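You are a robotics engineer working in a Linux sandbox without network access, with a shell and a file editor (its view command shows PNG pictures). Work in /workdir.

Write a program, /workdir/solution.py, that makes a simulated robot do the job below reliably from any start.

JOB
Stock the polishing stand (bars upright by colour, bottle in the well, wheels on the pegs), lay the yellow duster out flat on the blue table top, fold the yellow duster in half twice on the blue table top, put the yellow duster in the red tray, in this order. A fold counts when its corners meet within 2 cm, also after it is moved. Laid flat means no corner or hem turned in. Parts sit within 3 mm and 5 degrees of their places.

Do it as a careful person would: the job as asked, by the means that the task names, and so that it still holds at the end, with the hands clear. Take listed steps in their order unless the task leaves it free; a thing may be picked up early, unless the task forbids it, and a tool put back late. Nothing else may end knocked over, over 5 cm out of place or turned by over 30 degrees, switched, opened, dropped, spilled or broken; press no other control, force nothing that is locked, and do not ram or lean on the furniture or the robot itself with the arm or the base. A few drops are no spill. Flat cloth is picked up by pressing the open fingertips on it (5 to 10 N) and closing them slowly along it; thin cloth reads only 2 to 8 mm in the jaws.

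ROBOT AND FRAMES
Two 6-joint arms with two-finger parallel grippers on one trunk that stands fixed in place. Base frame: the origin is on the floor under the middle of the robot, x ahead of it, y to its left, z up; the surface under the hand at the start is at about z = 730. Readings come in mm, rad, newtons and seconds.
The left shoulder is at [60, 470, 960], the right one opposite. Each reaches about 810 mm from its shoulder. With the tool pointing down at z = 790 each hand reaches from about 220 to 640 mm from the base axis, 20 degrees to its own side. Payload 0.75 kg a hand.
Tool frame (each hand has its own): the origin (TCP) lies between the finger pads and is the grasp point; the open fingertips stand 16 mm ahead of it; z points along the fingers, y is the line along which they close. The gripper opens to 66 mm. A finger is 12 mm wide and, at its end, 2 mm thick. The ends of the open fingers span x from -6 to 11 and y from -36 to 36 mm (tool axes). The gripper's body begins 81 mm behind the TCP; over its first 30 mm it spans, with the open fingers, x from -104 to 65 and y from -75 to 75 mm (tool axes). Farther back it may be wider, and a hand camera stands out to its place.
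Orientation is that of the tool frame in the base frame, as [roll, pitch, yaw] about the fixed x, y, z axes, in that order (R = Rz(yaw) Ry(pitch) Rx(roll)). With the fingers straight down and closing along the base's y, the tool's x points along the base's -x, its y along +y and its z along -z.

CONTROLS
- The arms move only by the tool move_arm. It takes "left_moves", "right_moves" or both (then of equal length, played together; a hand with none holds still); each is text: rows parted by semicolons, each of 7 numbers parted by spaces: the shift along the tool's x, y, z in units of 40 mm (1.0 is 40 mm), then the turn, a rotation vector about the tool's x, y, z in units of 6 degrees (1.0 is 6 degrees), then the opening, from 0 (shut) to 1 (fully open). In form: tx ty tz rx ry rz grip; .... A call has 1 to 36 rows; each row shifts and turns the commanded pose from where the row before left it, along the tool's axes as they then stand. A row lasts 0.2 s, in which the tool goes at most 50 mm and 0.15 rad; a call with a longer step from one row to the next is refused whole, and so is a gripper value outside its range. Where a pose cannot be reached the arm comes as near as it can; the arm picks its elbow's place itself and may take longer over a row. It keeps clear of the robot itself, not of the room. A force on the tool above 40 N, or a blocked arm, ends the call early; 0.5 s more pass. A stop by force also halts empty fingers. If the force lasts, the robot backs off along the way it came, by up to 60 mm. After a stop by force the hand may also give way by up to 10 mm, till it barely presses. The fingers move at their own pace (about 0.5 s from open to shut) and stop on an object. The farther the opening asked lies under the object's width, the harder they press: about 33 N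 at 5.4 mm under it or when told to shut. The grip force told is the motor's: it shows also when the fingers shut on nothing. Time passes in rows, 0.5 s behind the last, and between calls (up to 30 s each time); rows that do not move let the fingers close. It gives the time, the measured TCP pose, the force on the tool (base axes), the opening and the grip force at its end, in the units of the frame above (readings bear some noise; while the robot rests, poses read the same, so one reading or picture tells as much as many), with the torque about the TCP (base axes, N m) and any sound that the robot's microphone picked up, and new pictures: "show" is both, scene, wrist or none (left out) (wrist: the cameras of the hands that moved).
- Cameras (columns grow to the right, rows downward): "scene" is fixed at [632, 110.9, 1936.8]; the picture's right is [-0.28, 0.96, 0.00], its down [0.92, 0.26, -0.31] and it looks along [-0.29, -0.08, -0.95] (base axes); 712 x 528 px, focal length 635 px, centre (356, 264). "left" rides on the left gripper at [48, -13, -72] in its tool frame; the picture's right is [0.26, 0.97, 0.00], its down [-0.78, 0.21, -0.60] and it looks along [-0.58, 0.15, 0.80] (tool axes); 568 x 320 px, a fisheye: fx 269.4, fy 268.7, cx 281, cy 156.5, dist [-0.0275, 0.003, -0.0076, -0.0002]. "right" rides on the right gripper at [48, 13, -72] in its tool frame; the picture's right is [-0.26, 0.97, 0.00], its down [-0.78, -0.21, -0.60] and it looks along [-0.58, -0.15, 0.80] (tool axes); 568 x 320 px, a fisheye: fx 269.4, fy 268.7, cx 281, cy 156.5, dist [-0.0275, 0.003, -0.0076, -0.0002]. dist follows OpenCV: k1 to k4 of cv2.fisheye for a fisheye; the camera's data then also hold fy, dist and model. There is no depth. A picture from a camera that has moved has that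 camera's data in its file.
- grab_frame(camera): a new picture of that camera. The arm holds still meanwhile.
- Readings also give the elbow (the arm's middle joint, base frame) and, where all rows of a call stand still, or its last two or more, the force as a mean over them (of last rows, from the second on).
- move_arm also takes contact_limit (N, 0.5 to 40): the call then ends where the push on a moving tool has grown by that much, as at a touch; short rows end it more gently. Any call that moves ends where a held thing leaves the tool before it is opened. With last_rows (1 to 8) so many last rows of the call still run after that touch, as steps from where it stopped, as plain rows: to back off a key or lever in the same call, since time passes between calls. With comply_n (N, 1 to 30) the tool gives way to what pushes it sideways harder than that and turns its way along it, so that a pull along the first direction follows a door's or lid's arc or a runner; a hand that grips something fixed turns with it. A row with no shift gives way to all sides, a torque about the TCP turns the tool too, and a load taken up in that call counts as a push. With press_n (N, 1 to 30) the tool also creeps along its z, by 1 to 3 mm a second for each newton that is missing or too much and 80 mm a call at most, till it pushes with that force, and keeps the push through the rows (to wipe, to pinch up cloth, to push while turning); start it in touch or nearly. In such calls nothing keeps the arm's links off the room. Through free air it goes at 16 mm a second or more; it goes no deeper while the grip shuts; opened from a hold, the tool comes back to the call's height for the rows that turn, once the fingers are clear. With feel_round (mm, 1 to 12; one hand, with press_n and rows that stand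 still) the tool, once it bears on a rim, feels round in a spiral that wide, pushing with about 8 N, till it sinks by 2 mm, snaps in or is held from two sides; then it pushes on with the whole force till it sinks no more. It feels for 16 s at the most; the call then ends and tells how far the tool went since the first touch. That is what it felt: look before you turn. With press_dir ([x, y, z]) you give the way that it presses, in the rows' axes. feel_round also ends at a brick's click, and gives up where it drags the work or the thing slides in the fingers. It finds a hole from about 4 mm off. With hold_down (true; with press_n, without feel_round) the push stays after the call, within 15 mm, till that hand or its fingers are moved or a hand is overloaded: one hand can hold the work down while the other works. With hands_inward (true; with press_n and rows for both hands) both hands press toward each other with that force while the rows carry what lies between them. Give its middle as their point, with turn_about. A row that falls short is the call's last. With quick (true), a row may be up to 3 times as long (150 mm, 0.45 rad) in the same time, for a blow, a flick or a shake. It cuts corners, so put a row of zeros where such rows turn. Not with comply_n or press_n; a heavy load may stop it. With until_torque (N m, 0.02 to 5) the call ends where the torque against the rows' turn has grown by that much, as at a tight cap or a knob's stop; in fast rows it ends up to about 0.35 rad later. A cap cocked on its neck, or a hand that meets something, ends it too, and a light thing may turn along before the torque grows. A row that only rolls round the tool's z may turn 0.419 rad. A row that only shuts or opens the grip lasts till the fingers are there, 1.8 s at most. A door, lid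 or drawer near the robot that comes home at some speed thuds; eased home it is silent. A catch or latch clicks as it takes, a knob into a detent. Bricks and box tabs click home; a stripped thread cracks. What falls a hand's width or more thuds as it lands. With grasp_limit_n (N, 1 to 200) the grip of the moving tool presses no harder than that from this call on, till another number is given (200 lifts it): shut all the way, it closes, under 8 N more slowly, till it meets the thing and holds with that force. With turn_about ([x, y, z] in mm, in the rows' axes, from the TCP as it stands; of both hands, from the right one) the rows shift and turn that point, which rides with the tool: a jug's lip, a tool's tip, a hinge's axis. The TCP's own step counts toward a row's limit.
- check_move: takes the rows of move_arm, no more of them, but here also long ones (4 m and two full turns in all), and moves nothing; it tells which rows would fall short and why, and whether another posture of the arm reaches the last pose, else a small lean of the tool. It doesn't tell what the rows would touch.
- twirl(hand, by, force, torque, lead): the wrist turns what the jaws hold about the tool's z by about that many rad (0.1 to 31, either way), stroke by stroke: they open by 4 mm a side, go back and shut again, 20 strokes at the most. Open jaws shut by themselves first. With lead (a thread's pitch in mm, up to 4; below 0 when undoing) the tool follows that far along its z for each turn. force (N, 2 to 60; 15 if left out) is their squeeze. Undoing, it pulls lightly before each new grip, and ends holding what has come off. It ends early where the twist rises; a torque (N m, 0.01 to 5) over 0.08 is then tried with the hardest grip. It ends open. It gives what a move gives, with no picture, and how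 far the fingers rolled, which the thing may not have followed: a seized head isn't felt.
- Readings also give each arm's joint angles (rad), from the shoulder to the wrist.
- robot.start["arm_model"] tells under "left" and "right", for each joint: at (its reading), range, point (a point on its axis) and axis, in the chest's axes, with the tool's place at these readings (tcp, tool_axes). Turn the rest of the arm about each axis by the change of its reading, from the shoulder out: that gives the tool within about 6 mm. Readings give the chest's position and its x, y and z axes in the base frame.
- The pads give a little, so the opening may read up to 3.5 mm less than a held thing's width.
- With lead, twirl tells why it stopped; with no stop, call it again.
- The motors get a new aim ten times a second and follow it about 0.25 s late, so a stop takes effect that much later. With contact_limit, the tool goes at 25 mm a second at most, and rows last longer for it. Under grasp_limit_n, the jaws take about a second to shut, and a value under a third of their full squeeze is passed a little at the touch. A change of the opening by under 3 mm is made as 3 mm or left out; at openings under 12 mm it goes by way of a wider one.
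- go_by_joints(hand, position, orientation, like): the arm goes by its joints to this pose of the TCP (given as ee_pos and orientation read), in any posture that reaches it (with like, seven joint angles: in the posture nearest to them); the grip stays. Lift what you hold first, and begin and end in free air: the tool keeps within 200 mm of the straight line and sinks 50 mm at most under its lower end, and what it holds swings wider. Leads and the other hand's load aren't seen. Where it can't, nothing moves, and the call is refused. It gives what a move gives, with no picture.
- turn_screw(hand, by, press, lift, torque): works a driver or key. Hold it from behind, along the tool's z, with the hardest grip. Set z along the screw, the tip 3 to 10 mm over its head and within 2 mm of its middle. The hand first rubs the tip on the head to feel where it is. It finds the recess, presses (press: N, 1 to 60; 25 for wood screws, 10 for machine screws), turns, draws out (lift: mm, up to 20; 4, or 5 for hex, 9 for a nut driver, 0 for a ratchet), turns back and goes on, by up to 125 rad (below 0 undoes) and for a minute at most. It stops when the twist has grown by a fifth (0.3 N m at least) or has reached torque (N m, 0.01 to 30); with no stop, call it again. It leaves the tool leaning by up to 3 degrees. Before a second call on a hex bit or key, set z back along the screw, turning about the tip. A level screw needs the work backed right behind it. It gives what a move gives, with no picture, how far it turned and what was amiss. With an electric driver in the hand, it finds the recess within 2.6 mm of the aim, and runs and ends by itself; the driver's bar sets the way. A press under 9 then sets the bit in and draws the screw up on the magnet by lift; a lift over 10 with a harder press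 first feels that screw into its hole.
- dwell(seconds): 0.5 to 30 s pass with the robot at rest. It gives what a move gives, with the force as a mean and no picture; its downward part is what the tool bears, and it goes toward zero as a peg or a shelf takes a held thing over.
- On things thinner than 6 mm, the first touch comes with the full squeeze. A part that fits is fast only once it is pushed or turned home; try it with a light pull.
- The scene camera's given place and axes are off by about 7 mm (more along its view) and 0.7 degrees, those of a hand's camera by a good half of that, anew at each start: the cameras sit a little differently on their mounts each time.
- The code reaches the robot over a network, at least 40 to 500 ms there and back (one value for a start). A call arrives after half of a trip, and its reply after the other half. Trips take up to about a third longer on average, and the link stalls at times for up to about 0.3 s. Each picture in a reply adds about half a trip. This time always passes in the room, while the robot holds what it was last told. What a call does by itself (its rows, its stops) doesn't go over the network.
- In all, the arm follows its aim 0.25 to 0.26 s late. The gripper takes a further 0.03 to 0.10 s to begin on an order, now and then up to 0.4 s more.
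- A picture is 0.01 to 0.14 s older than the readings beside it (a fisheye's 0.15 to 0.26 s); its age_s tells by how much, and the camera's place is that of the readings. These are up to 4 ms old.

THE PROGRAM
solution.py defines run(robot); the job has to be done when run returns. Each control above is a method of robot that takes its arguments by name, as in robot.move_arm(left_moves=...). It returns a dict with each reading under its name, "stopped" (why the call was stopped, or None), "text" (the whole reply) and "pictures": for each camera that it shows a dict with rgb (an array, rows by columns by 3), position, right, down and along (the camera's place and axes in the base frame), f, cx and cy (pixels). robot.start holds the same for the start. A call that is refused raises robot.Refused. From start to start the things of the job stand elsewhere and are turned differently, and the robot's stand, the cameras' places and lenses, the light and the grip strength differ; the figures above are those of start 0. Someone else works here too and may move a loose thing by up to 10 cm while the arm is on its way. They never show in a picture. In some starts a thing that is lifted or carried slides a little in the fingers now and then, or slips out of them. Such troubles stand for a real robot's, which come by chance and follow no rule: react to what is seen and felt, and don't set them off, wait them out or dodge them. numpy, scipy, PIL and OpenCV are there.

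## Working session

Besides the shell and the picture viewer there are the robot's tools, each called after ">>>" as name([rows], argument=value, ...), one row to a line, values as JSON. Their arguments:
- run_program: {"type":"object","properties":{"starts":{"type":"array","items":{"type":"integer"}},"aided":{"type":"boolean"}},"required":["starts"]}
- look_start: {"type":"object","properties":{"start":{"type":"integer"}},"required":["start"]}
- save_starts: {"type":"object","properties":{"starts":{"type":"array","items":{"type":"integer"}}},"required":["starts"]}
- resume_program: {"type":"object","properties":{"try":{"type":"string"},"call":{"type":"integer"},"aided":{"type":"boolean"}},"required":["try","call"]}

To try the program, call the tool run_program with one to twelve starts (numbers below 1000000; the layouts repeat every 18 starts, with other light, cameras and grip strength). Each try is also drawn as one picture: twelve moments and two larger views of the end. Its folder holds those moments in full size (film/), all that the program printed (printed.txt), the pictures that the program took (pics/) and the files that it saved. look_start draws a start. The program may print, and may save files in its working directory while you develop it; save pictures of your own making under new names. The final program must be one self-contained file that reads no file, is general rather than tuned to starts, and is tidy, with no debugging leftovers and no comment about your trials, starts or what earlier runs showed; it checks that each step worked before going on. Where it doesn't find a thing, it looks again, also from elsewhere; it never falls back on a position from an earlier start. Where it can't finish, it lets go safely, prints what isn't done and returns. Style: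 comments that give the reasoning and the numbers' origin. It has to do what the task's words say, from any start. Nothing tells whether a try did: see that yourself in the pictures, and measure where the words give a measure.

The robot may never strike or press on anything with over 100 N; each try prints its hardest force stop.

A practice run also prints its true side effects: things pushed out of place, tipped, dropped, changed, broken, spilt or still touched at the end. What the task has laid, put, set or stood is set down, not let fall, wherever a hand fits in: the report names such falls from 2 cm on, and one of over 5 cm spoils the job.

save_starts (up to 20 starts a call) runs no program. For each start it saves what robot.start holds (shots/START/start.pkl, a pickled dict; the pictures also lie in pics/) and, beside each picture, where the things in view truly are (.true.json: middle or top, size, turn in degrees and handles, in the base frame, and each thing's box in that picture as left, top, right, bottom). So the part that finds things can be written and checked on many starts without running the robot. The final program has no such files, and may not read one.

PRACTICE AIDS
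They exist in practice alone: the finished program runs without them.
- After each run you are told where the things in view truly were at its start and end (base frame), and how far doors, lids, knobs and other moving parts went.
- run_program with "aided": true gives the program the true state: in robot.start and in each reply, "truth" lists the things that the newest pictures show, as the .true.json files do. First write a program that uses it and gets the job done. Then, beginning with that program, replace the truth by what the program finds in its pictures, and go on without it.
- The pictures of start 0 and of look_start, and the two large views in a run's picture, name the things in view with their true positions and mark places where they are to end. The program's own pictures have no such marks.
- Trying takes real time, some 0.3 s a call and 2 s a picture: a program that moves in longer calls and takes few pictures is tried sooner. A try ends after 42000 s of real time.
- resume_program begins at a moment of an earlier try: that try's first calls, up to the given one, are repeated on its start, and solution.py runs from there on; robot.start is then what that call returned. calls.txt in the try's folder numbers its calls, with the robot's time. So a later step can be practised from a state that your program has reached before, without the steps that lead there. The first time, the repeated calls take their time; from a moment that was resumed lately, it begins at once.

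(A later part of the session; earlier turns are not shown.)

```bash
cd /workdir && wc -l src/*.py
```

```text
   103 src/00_head.py
   218 src/10_arm.py
   219 src/20_vision.py
   296 src/30_world.py
   216 src/40_parts.py
    78 src/45_room.py
   357 src/50_stock.py
   226 src/55_cloth.py
   253 src/60_hands.py
   326 src/70_duster.py
   123 src/80_fold.py
    35 src/90_job.py
  2450 total
```

```bash
cd /workdir && cat src/80_fold.py src/90_job.py
```

```text
# ---------------------------------------------------------------- folding, and the tray

HALF = SIDE / 2
SPINE_SPAN = 46.0                       # a pinch this wide bends the duster sharply where the first fold is to be
OUTSIDE = 7.0                           # a finger that is to catch an edge sets down so far from it, for the camera's error


class Folder(Spreader):

    def fold_across(self, cloth):
        """The first fold. Both hands lift the duster by its middle line, so that the halves hang down evenly
        and no corner is bent in the jaws. Then they draw it forward onto the table, with the hems trailing."""
        middle, ahead, _ = cloth.frame()
        corners = cloth.quad()
        right, left = (corners[np.argsort(side * corners @ left_of(ahead))[:2]].mean(0) for side in (1, -1))
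        across = unit(left - right)
        centre, width = cloth.chord((left + right) / 2, across, 24)
        pair = self.best_pair(*(self.pinch_options(arm, centre + side * (width / 2 - 8) * across, across, (0,), SPINE_SPAN)
                                for arm, side in zip(self.arms, (1, -1))))
        if not pair:
            self.slide(cloth, -angle_of(ahead), self.bed - (5, 8))
            raise Lost
        # A little tension, and the slack that the duster lay with, keep the fold straight between the hands.
        apart = self.pinch_both(*pair[1:], SPINE_SPAN, together=True) + 4 + np.clip(0.7 * (SIDE - width), 0, 6)
        hang, end = HALF - SPINE_SPAN / 2 + 3, np.array([PLATFORM_X + 278, self.bed[1] - 5])
        # The hems touch down at once and are swept 60 mm along the table, so that they can't turn under.
        # Then the hands come down on the arc on which a chain that drags on the table is just taut.
        start = end - (hang + 60) * X
        lay = [(hang + 48, hang + 2), (hang, 0.86 * hang), (0.72 * hang, 0.72 * hang), (0.45 * hang, 0.56 * hang),
               (0.2 * hang, 0.32 * hang), (3, 22), (0, 9)]
        self.carry_both([at(middle, 0.6 * hang), at(middle, hang + 25), at(start, hang + 25)], apart, 15)
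        self.carry_both([at(end - step * X, height) for step, height in lay], apart, 14)
        self.let_go(*self.arms)

    def straddle(self, arm, edge, inward, span, thickness):
        """Take all the layers at an edge: one finger pins them, while the other comes from outside and
        pushes them up into a ridge. A pinch from above would get the top layer only."""
        level = self.pinch_pose(arm, edge + (span / 2 - OUTSIDE) * inward, left_of(inward), span=span)
        if level is None:
            raise Lost
        # The inner finger stands on the pressed layers, and the outer one has to graze the table all the same.
        pin = at(edge + (span - OUTSIDE) * inward, thickness)
        pose = self.pinning(pin, level.R, -inward, span, thickness)
        self.touch(arm, pose, span, PRESS)
        pin, widths = pin + arm.pose.p - pose.p, closing(span, 5)
        self.stroke(arm, [self.pinning(pin, level.R, -inward, max(width, 6), thickness) for width in widths], widths, PRESS)
        note("pinched", arm.name, pin - (0, 0, 730), tips(arm) - pin, arm.width)
        self.check_hold(arm)

    def fold_along(self, cloth):
        """The second fold: the left hand brings the strip's left end onto its right end."""
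        arm, (middle, ahead, size) = self.left, cloth.frame()
        end, out = cloth.end(left_of(ahead), size[0], middle, 90)
        self.straddle(arm, cloth.nearest(end), -out, 60, 2.4)
        # The distance to the free end tells how much of the strip's length is in the jaws.
        end, way = self.duster().end(-out, size[0], middle, 90)
        start, heading = tips(arm)[:2], heading_of(arm.pose)
        tab = SIDE - (end - start) @ way
        note("tab", tab)
        # Some 90 mm are free between the jaws and the fold. On a higher arc the resting half would be dragged.
        run = -(SIDE - 2 * tab) * out
        self.carry(arm, [at(start + part * run, height) for part, height in ((0.06, 29), (0.25, 78), (0.45, 98), (0.6, 93))], heading, 13)
        # It may have slid all the same, so the rest of the way goes by a new look at its end.
        end, way = self.duster().end(-out, size[0], middle, 60)
        start, turn = tips(arm)[:2], wrap(angle_of(way) - angle_of(-out))
        run = end - (tab + 2) * way - start
        note("end", end, turn / DEG, run)
        self.carry(arm, [at(start + part * run, height) for part, height in ((0.45, 67), (0.88, 36), (1, 16))], heading + turn, 13)
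        # The rear finger stays, and the front one makes room for the end to unroll.
        parts = np.linspace(0.25, 1, 4)
        self.play({arm: [arm.pose.moved(part * np.r_[20 * way, 6]) for part in parts]}, {arm: np.maximum(13, 40 * parts)})
        self.go(arm, hovering(arm.pose, FLIGHT), speed=15)
        # That end stays curled from the jaws: stroke it out, at its middle and near the loose corners.
        self.release()
        packet = self.duster()
        cloth_truth(self, "= curled")
        end, way = packet.end(way, size[0], packet.frame()[0], 60)
        for aside, back in ((25, 85), (-45, 75)):
            self.unroll(end + aside * left_of(way) - back * way, way, 15, 4 * LAYER)

    def into_tray(self, cloth):
        """Take the packet by the edge of its last fold, and lay it in the tray with that edge in front."""
        arm, (middle, ahead, size) = self.left, cloth.frame()
        edge, out = cloth.end(left_of(ahead), size[0], middle, 60)
        self.straddle(arm, cloth.nearest(edge), -out, 52, 4.0)
        self.find_tray(self.look())
        way, start = self.tray.R[:2, 1], tips(arm)[:2]
        end, heading = self.tray.p[:2] + 44 * way, heading_of(arm.pose) + angle_of(way) - angle_of(out)
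        # Hung up, the layers would shift on each other. So the packet is drawn over the rim.
        self.carry(arm, [at(start + 5 * out, 50), at(end - 130 * way, 70), at(end - 50 * way, 60), at(end - 10 * way, 35), at(end, 20)],
                   heading, 12)
        # The ridge in the jaws has shifted them too. That goes back if one finger pins them while the other lets it down.
        self.press(arm, PRESS, 10)
        pin, level, widths = tips(arm) - np.r_[arm.width / 2 * way, 0], arm.pose.R, np.linspace(13, 43, 8)
        self.stroke(arm, [self.pinning(pin, level, way, width, 0.0) for width in widths], widths, PRESS)
        self.go(arm, hovering(arm.pose, FLIGHT), speed=15)

    def in_tray(self, cloth):
        return np.abs(self.tray.inv()(np.c_[cloth.outline, np.zeros(len(cloth.outline))])[:, :2]).max() < TRAY_HALF

    def fold_and_stow(self, cloth):
        """Take the flat duster through both folds and into the tray. False if it has to be spread anew."""
        # Each step with the height at which the outline then lies, and the test that it has to pass.
        steps = [(self.fold_across, 2 * LAYER, lambda cloth: cloth.folded(SIDE)),
                 (self.fold_along, 3 * LAYER, lambda cloth: cloth.folded(HALF)),
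                 (self.into_tray, 3 * LAYER + TRAY_FLOOR, lambda cloth: cloth.folded(HALF) and self.in_tray(cloth))]
        as_before = lambda cloth: cloth.flat(BLUNT + 4)
        for step, height, worked in steps:
            for _ in range(4):
                try:
                    step(cloth)
                except Lost:
                    note("LOST", step.__name__, [l.split(", in ")[1] for l in traceback.format_exc().split("\n") if ", in " in l][1:])
                    pass
                self.release()
                cloth = self.duster(height)
                report(self, step.__name__, cloth, worked(cloth))  # dbg
                if worked(cloth) or not as_before(cloth):
                    break
            if not worked(cloth):
                return False
            as_before = worked
        return True
# ---------------------------------------------------------------- the job

def see_to_stand(world):
    """Stock the stand. Returns what isn't done."""
    try:
        world.stock()
    except Failed as reason:
        world.park()
        return [str(reason)]
    return []


def see_to_duster(world):
    """Spread, fold and stow the duster, anew if a fold comes out untidy. Returns what isn't done."""
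    try:
        while not world.fold_and_stow(world.spread()):
            pass
    except (Failed, Lost):
        return ["the duster is not folded twice and in the tray"]
    return []


def run(robot):
    world = Folder(robot)
    try:
        world.calibrate()
        if not any(world.find_tray(world.look()) for _ in range(3)):
            raise Failed("the tray was not found")
        see_to_stand(world)
        # The duster has been swung about beside the stand, so that is checked once more in the end.
        undone = see_to_duster(world) + see_to_stand(world)
    except (Failed, robot.Refused) as reason:
        undone = ["the job: %s" % reason]
    for words in undone:
        print("Not done:", words)
```

```bash
cd /workdir && cat src/00_head.py src/10_arm.py src/45_room.py
```

```text
"""Stock the polishing stand, spread the duster, fold it twice and put it in the tray.

Lengths are mm, angles rad, poses in the base frame unless a name says otherwise.
"""
import copy
import itertools

import cv2
import numpy as np
from scipy.ndimage import gaussian_filter1d, map_coordinates
from scipy.optimize import least_squares
from scipy.spatial.transform import Rotation

TABLE_Z = 730.0
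TABLE_HALF = np.array([240.0, 500.0])
PLATFORM_X, PLATFORM_Z = 182.0, 836.0   # front edge and top of the slab that carries the arms
TIP = 16.0                              # the fingertips stand this far ahead of the TCP
FULL_OPEN = 66.0
UP = np.array([0.0, 0.0, 1.0])
DOWN = np.diag([-1.0, 1.0, -1.0])       # fingers down, closing along y, hand camera on the robot's side
DEG = np.pi / 180


class Failed(Exception):
    """A step could not be done."""


def rot_z(angle):
    c, s = np.cos(angle), np.sin(angle)
    return np.array([[c, -s, 0.0], [s, c, 0.0], [0.0, 0.0, 1.0]])


def rot_y(angle):
    c, s = np.cos(angle), np.sin(angle)
    return np.array([[c, 0.0, s], [0.0, 1.0, 0.0], [-s, 0.0, c]])


def rot(vector):
    return cv2.Rodrigues(np.asarray(vector, float))[0]


def rotvec(matrix):
    return Rotation.from_matrix(matrix).as_rotvec()


def wrap(angle, period=2 * np.pi):
    return (angle + period / 2) % period - period / 2


def unit(vector):
    return vector / (np.linalg.norm(vector, axis=-1, keepdims=True) + 1e-12)


def norm(vector):
    return np.linalg.norm(vector, axis=-1)


def at(xy, height):
    """The point that lies `height` over the table at xy."""
    return np.array([xy[0], xy[1], TABLE_Z + height])


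def hand_turn(yaw, lean=0.0):
    """Tool axes with the jaws level: `lean` swings the fingers from straight down toward heading `yaw`."""
    return rot_z(yaw) @ rot_y(-lean) @ DOWN


class Pose:
    """A rigid placement; `a * b` chains two, `a(points)` carries points into the outer frame."""

    def __init__(self, p=(0.0, 0.0, 0.0), R=np.eye(3)):
        self.p, self.R = np.array(p, float), np.array(R, float)

    def __mul__(self, other):
        return Pose(self(other.p), self.R @ other.R)

    def __call__(self, points):
        return np.asarray(points, float) @ self.R.T + self.p

    def inv(self):
        return Pose(-self.R.T @ self.p, self.R.T)

    def moved(self, shift, turn=(0.0, 0.0, 0.0)):
        """Shifted, and turned about its own origin, along the outer axes."""
        return Pose(self.p + shift, rot(turn) @ self.R)

    def raised(self, height):
        return Pose(self.p + height * UP, self.R)

    def backed(self, distance):
        """Drawn back along its own z."""
        return Pose(self.p - distance * self.R[:, 2], self.R)

    def toward(self, other, part):
        return self.moved(part * (other.p - self.p), part * rotvec(other.R @ self.R.T))

    @property
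    def yaw(self):
        return np.arctan2(self.R[1, 0], self.R[0, 0])


def on_table(x, y, yaw=0.0):
    return Pose((x, y, TABLE_Z), rot_z(yaw))
# ---------------------------------------------------------------- arms

ROW_MM, ROW_RAD = 48.0, 0.145           # just under what a row may do


class Arm:
    """One arm. Its joint angles are taken in the right arm's sense and always with the elbow up."""

    def __init__(self, name, start):
        self.name = name
        model = start["arm_model"][name]
        points, chest = np.array(model["point"]), np.array([0.0, 0.0, start["chest position"][2]])
        upper = points[3] - points[1]
        self.shoulder = points[1] + chest
        self.upper, self.fore = norm(upper), norm(points[5] - points[3])
        self.hand = norm(np.array(model["tcp"]) - points[5])
        self.crook = np.arctan2(norm(upper[:2]), upper[2]) - model["at"][1]
        ranges = np.delete(np.array(model["range"]), 2, axis=0)
        # Stay off the joints' ends, off the stretched elbow and off the straight wrist.
        self.low = np.maximum(ranges[:, 0] + 0.08, [-9, -9, self.crook + 0.27, -2.0, 0.2, -9])
        self.high = np.minimum(ranges[:, 1] - 0.06, [9, 9, 2.75, 2.0, 9, 9])
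        self.offset = np.zeros(6)       # true joint angles less their readings, found by calibration
        self.side = np.zeros(6)         # the way each joint last moved, -1 to 1
        self.slack = np.zeros(3)        # how far the aim lies inside what the hand presses on
        self.aim_R = DOWN.copy()        # rows are given in the commanded axes; they start straight down
        self.opening = FULL_OPEN
        self.read(start)

    def read(self, reply):
        turn = Rotation.from_euler("xyz", reply[self.name + "_orientation"]).as_matrix()
        self.read_pose = Pose(reply[self.name + "_ee_pos"], turn)
        self.read_q = self.solve(self.read_pose)
        self.width = reply[self.name + "_width"]
        self.force = np.array(reply[self.name + "_contact_force"])

    @property
    def q(self):
        return self.read_q + self.offset

    @property
    def pose(self):
        return self.forward(self.q)

    def joints_at(self, q):
        """Elbow and wrist."""
        heading = rot_z(q[0])
        elbow = self.shoulder + heading @ rot_y(q[1] + self.crook)[:, 2] * self.upper
        return elbow, elbow + heading @ rot_y(q[1] + q[2])[:, 2] * self.fore

    def forward(self, q):
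        R = rot_z(q[0]) @ rot_y(q[1] + q[2]) @ rot_z(q[3]) @ rot_y(q[4]) @ rot_z(q[5])
        return Pose(self.joints_at(q)[1] + self.hand * R[:, 2], R)

    def solve(self, pose):
        """Joint angles for a tool pose; beyond its reach the arm comes out stretched."""
        w = pose.p - self.hand * pose.R[:, 2] - self.shoulder
        cos_bend = (w @ w - self.upper ** 2 - self.fore ** 2) / (2 * self.upper * self.fore)
        bend = np.arccos(np.clip(cos_bend, -1, 1))
        slope = np.arctan2(np.hypot(w[0], w[1]), w[2])
        slope -= np.arctan2(self.fore * np.sin(bend), self.upper + self.fore * np.cos(bend))
        heading = np.arctan2(w[1], w[0])
        M = (rot_z(heading) @ rot_y(slope + bend)).T @ pose.R
        return np.array([heading, slope - self.crook, bend + self.crook, np.arctan2(M[1, 2], M[0, 2]),
                         np.arccos(np.clip(M[2, 2], -1, 1)), np.arctan2(M[2, 1], -M[2, 0])])

    def room(self, pose):
        """How far the joint nearest to its limit stays off it; below zero the pose is out of reach."""
        q = self.solve(pose)
        return min((q - self.low).min(), (self.high - q).min())

    def play(self, q):
        """How far friction leaves each joint behind its aim: half the gap between the step responses
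        in the two directions. It grows with the load, so at the shoulder with the wrist's reach."""
        reach = norm((self.joints_at(q)[1] - self.shoulder)[:2])
        return np.array([2.2, 2.5 + 0.028 * reach, 4.0, 2.0, 2.0, 1.0]) * 1e-3

    def aims(self, path):
        """Poses to command so that the true hand runs through `path`, friction allowed for."""
        last, side = self.q, self.side.copy()
        poses, sides = [self.forward(self.read_q + self.play(last) * side).moved(self.slack)], [side]
        for pose in path:
            q = np.clip(self.solve(pose), self.low - 0.05, self.high + 0.05)
            side = np.clip(side + (q - last) / 1e-3, -1, 1)     # a step of 2 mrad counts as a reversal
            poses.append(self.forward(q - self.offset + self.play(q) * side))
            sides.append(side)
            last = q
        return poses, sides

    def swing(self, goal, here=None, speed=34.0):
        """A path through free air: the TCP on a straight line, the wrist unwinding as its joints must."""
        here = here or self.pose
        q0, q1 = self.solve(here), self.solve(goal)

        def along(part):
            by_joints = self.forward(q0 + part * (q1 - q0))
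            return Pose(here.p + part * (goal.p - here.p), by_joints.R)

        steps = [along(part) for part in np.linspace(0, 1, 9)]
        if min(self.room(pose) for pose in steps[1:-1]) < min(0.0, self.room(here)):
            def along(part):
                return self.forward(q0 + part * (q1 - q0))
            steps = [along(part) for part in np.linspace(0, 1, 9)]
        return [along(part) for part in eased(rows_needed(steps, speed))]


def rows_needed(poses, speed):
    pairs = list(zip(poses, poses[1:]))
    return max(sum(norm(b.p - a.p) for a, b in pairs) / speed,
               sum(norm(rotvec(b.R @ a.R.T)) for a, b in pairs) / 0.11)


def eased(rows):
    """Fractions of a way that takes `rows` rows at full speed, with a soft start and stop."""
    count = int(np.ceil(rows + (1.5 if rows > 1 else 0.5)))
    index = np.arange(count) + 0.5
    pace = np.minimum(1.0, np.minimum(index, count - index) / 1.5)
    return np.cumsum(pace) / pace.sum()


def line(start, goal, speed=30.0):
    """A straight path, `speed` mm a row at the most."""
    return [start.toward(goal, part) for part in eased(rows_needed([start, goal], speed))]


def through(poses, speed=30.0):
    return [pose for a, b in zip(poses, poses[1:]) for pose in line(a, b, speed)]


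class Mover:
    """Plays paths of true tool poses on the robot."""

    def __init__(self, robot):
        self.robot = robot
        self.left, self.right = Arm("left", robot.start), Arm("right", robot.start)
        self.arms = (self.left, self.right)

    def other(self, arm):
        return self.left if arm is self.right else self.right

    def play(self, paths, openings=None, pressing=False, **options):
        """Run {arm: poses}. `openings` gives an arm one width, or one for each pose.

        With `pressing` the path ends against something. Returns why the robot stopped, or None.
        """
        count = max(len(path) for path in paths.values())
        tracks = {}
        for arm, path in paths.items():
            widths = list(np.atleast_1d((openings or {}).get(arm, arm.opening)))
            widths += widths[-1:] * (count - len(widths))
            tracks[arm] = (*arm.aims(list(path) + [path[-1]] * (count - len(path))), widths)
        rows = {arm: [] for arm in paths}
        for i in range(count):
            pieces = max(max(norm(aims[i + 1].p - aims[i].p) / ROW_MM,
                             norm(rotvec(aims[i + 1].R @ aims[i].R.T)) / ROW_RAD)
                         for aims, _, _ in tracks.values())
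            pieces = int(pieces / (3 if options.get("quick") else 1)) + 1
            for arm, (aims, sides, widths) in tracks.items():
                step = ((aims[i + 1].p - aims[i].p) / pieces, rotvec(aims[i + 1].R @ aims[i].R.T) / pieces)
                rows[arm] += [(*step, widths[i], sides[i + 1])] * pieces
        stopped = None
        for first in range(0, len(next(iter(rows.values()))), 36):
            stopped = self.send({arm: rows[arm][first:first + 36] for arm in paths}, options)
            if stopped:
                break
        for arm, path in paths.items():
            short = path[-1].p[2] - arm.pose.p[2]
            arm.slack = min(0.0, short) * UP if pressing and not stopped else np.zeros(3)
        return stopped

    def send(self, rows, options):
        texts, turns = {}, {}
        for arm, steps in rows.items():
            R, lines, turns[arm] = arm.aim_R, [], []
            for shift, turn, width, _ in steps:
                numbers = [*(R.T @ shift / 40), *(R.T @ turn / (6 * DEG)), np.clip(width / FULL_OPEN, 0, 1)]
                lines.append(" ".join("%.5f" % number for number in numbers))
                R = rot(turn) @ R
                turns[arm].append(R)
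            texts[arm.name + "_moves"] = ";".join(lines)
        reply = self.robot.move_arm(**texts, **options)
        for arm in self.arms:
            arm.read(reply)
        for arm, steps in rows.items():
            done = -1
            if reply["stopped"]:
                words = reply["stopped"].replace(":", " ").replace(",", " ").split()
                numbers = [int(b) for a, b in zip(words, words[1:]) if a == "row" and b.isdigit()]
                done = min(numbers[0], len(steps)) - 1 if numbers else -1
            arm.aim_R, arm.opening, arm.side = turns[arm][done], steps[done][2], steps[done][3]
            if norm(rotvec(arm.aim_R @ arm.read_pose.R.T)) > 5 * DEG:
                arm.aim_R = arm.read_pose.R     # the robot has taken its aim back to where it stands
        return reply["stopped"]

    def go(self, arm, *goals, speed=30.0, opening=None, **options):
        """Straight lines through the goals."""
        openings = None if opening is None else {arm: opening}
        return self.play({arm: through([arm.pose, *goals], speed)}, openings, **options)

    def hold_still(self, openings, rows=1, **options):
        """Rows without motion, in which the fingers go to {arm: width, or one width for each row}."""
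        steps = {arm: [(np.zeros(3), np.zeros(3), width, arm.side) for width in np.resize(widths, rows)]
                 for arm, widths in openings.items()}
        return self.send(steps, options)

    def press(self, arm, force, way):
        """Creep straight down, by about `way` mm, till the hand pushes with `force`."""
        rows = min(36, int(max(0.0, way) / 3.2) + 4)        # through the air it creeps 16 mm a second
        self.play({arm: [arm.pose.raised(-1.5)] * rows}, pressing=True,
                  press_n=force, press_dir=list(arm.aim_R.T @ -UP))

    def settle(self, goals, within=1.2, tries=3):
        """Correct what friction has left between the hands and their goals."""
        for _ in range(tries):
            off = {arm: [goal] for arm, goal in goals.items()
                   if norm((arm.pose.p - goal.p) * [1, 1, 0.5]) > within}
            if not off:
                return
            self.play(off)
# ---------------------------------------------------------------- keeping the hand clear

TIP_X = 3.4                             # the middle of the fingertips along the tool's x
FLIGHT = 105.0                          # over the table; the tallest thing, the bottle in its well, is 86


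def spaced(*ranges):
    return np.array(list(itertools.product(*(np.linspace(a, b, int((b - a) / 14) + 2) if b > a else [a]
                                             for a, b in ranges))))


# The gripper's body as described, and a box round the camera.
HAND_BODY = np.vstack([spaced((-104, 65), (-75, 75), (-81, -81)), spaced((30, 72), (-34, 34), (-61, -61)),
                       spaced((72, 72), (-34, 34), (-110, -75)), spaced((65, 65), (-75, 75), (-125, -95)),
                       spaced((-104, -104), (-40, 40), (-125, -95)), spaced((45, 45), (-40, 40), (-200, -140))])


def hand_points(width):
    """Points on the hand in the tool frame. The fingers widen and thicken from their tips on."""
    fingers = [(x, side * (width / 2 + out), TIP - up) for up in range(0, 76, 6) for side in (-1, 1)
               for x in (-1.4 - 0.19 * up, 8.2 + 0.15 * up) for out in (0.0, 2 + 0.6 * up)]
    return np.vstack([fingers, HAND_BODY])


class Columns:
    """Obstacles as upright columns: (pose, half sizes, rounding, top over the table) each."""

    def __init__(self, columns):
        self.middles = np.array([pose.p[:2] for pose, *_ in columns])
        self.turns = np.exp(-1j * np.array([pose.yaw for pose, *_ in columns]))
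        self.halves, self.radii, self.tops = (np.array([column[k] for column in columns], float) for k in (1, 2, 3))

    def clearance(self, points):
        local = ((points[:, None, :2] - self.middles) @ (1, 1j)) * self.turns
        dx, dy = np.abs(local.real) - self.halves[:, 0], np.abs(local.imag) - self.halves[:, 1]
        aside = np.hypot(dx.clip(0), dy.clip(0)) + np.maximum(dx, dy).clip(None, 0) - self.radii
        over = points[:, 2:] - TABLE_Z - self.tops
        return (np.hypot(aside.clip(0), over.clip(0)) + np.maximum(aside, over).clip(None, 0)).min()


class Pilot(Finder):
    """Moves the hands between the things."""

    def obstacles(self, but=None):
        stand = self.stand
        columns = [(on_table(PLATFORM_X - 500, 0), (500, 590), 0, PLATFORM_Z - TABLE_Z),
                   (self.table * Pose((TABLE_HALF[0] + 470, 0, 0)), (500, 2000), 0, 2000),    # the wall's rails
                   (stand * Pose((np.mean(RACK[:2]), np.mean(RACK[2:]), 0)),
                    (np.ptp(RACK[:2]) / 2, np.ptp(RACK[2:]) / 2), 0, RACK_TOP),
                   (stand * Pose((*WELL, 0)), (0, 0), WELL_RADIUS, RACK_TOP)]
        columns += [(stand * Pose((*peg, 0)), (0, 0), 5, PEG_TOP) for peg in PEGS]
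        columns += [(self.tray * Pose(R=rot_z(k * np.pi / 2)) * Pose((TRAY_HALF - 3, 0, 0)), (3, TRAY_HALF), 0, TRAY_RIM)
                    for k in range(4)]
        for part in self.loose + self.seated:
            if part is but:
                continue
            top = part.points[:, 2].max() - TABLE_Z
            if part.upright and part.kind != "bar":
                columns.append((part.pose, (0, 0), SHAPES[part.kind][:, 0].max(), top))
            else:
                (x, y), size, angle = cv2.minAreaRect(part.points[:, :2].astype(np.float32))
                columns.append((on_table(x, y, angle * DEG), np.divide(size, 2), 0, top))
        return Columns(columns)

    def fly(self, arm, goal, load=np.zeros((0, 3)), opening=None, but=None):
        """Swing to a goal, by the lowest arc that keeps the hand and its load (tool frame) clear."""
        columns, here = self.obstacles(but), arm.pose
        points = np.vstack([hand_points(max(arm.width, opening or 0)), load])
        enough = min(15.0, columns.clearance(here(points)) - 3, columns.clearance(goal(points)) - 3)
        ways = []
        for height in (0, FLIGHT + 10, FLIGHT + 50, FLIGHT + 100):
            a, b = (pose.raised(max(0.0, TABLE_Z + height - pose(points)[:, 2].min())) for pose in (here, goal))
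            path = (line(here, a) if a.p[2] > here.p[2] else []) + arm.swing(b, a)
            path += line(b, goal) if b.p[2] > goal.p[2] else []
            ways.append((min(columns.clearance(pose(points)) for pose in path), path))
            if ways[-1][0] > enough:
                break
        return self.play({arm: max(ways, key=lambda way: way[0])[1]}, None if opening is None else {arm: opening})
```

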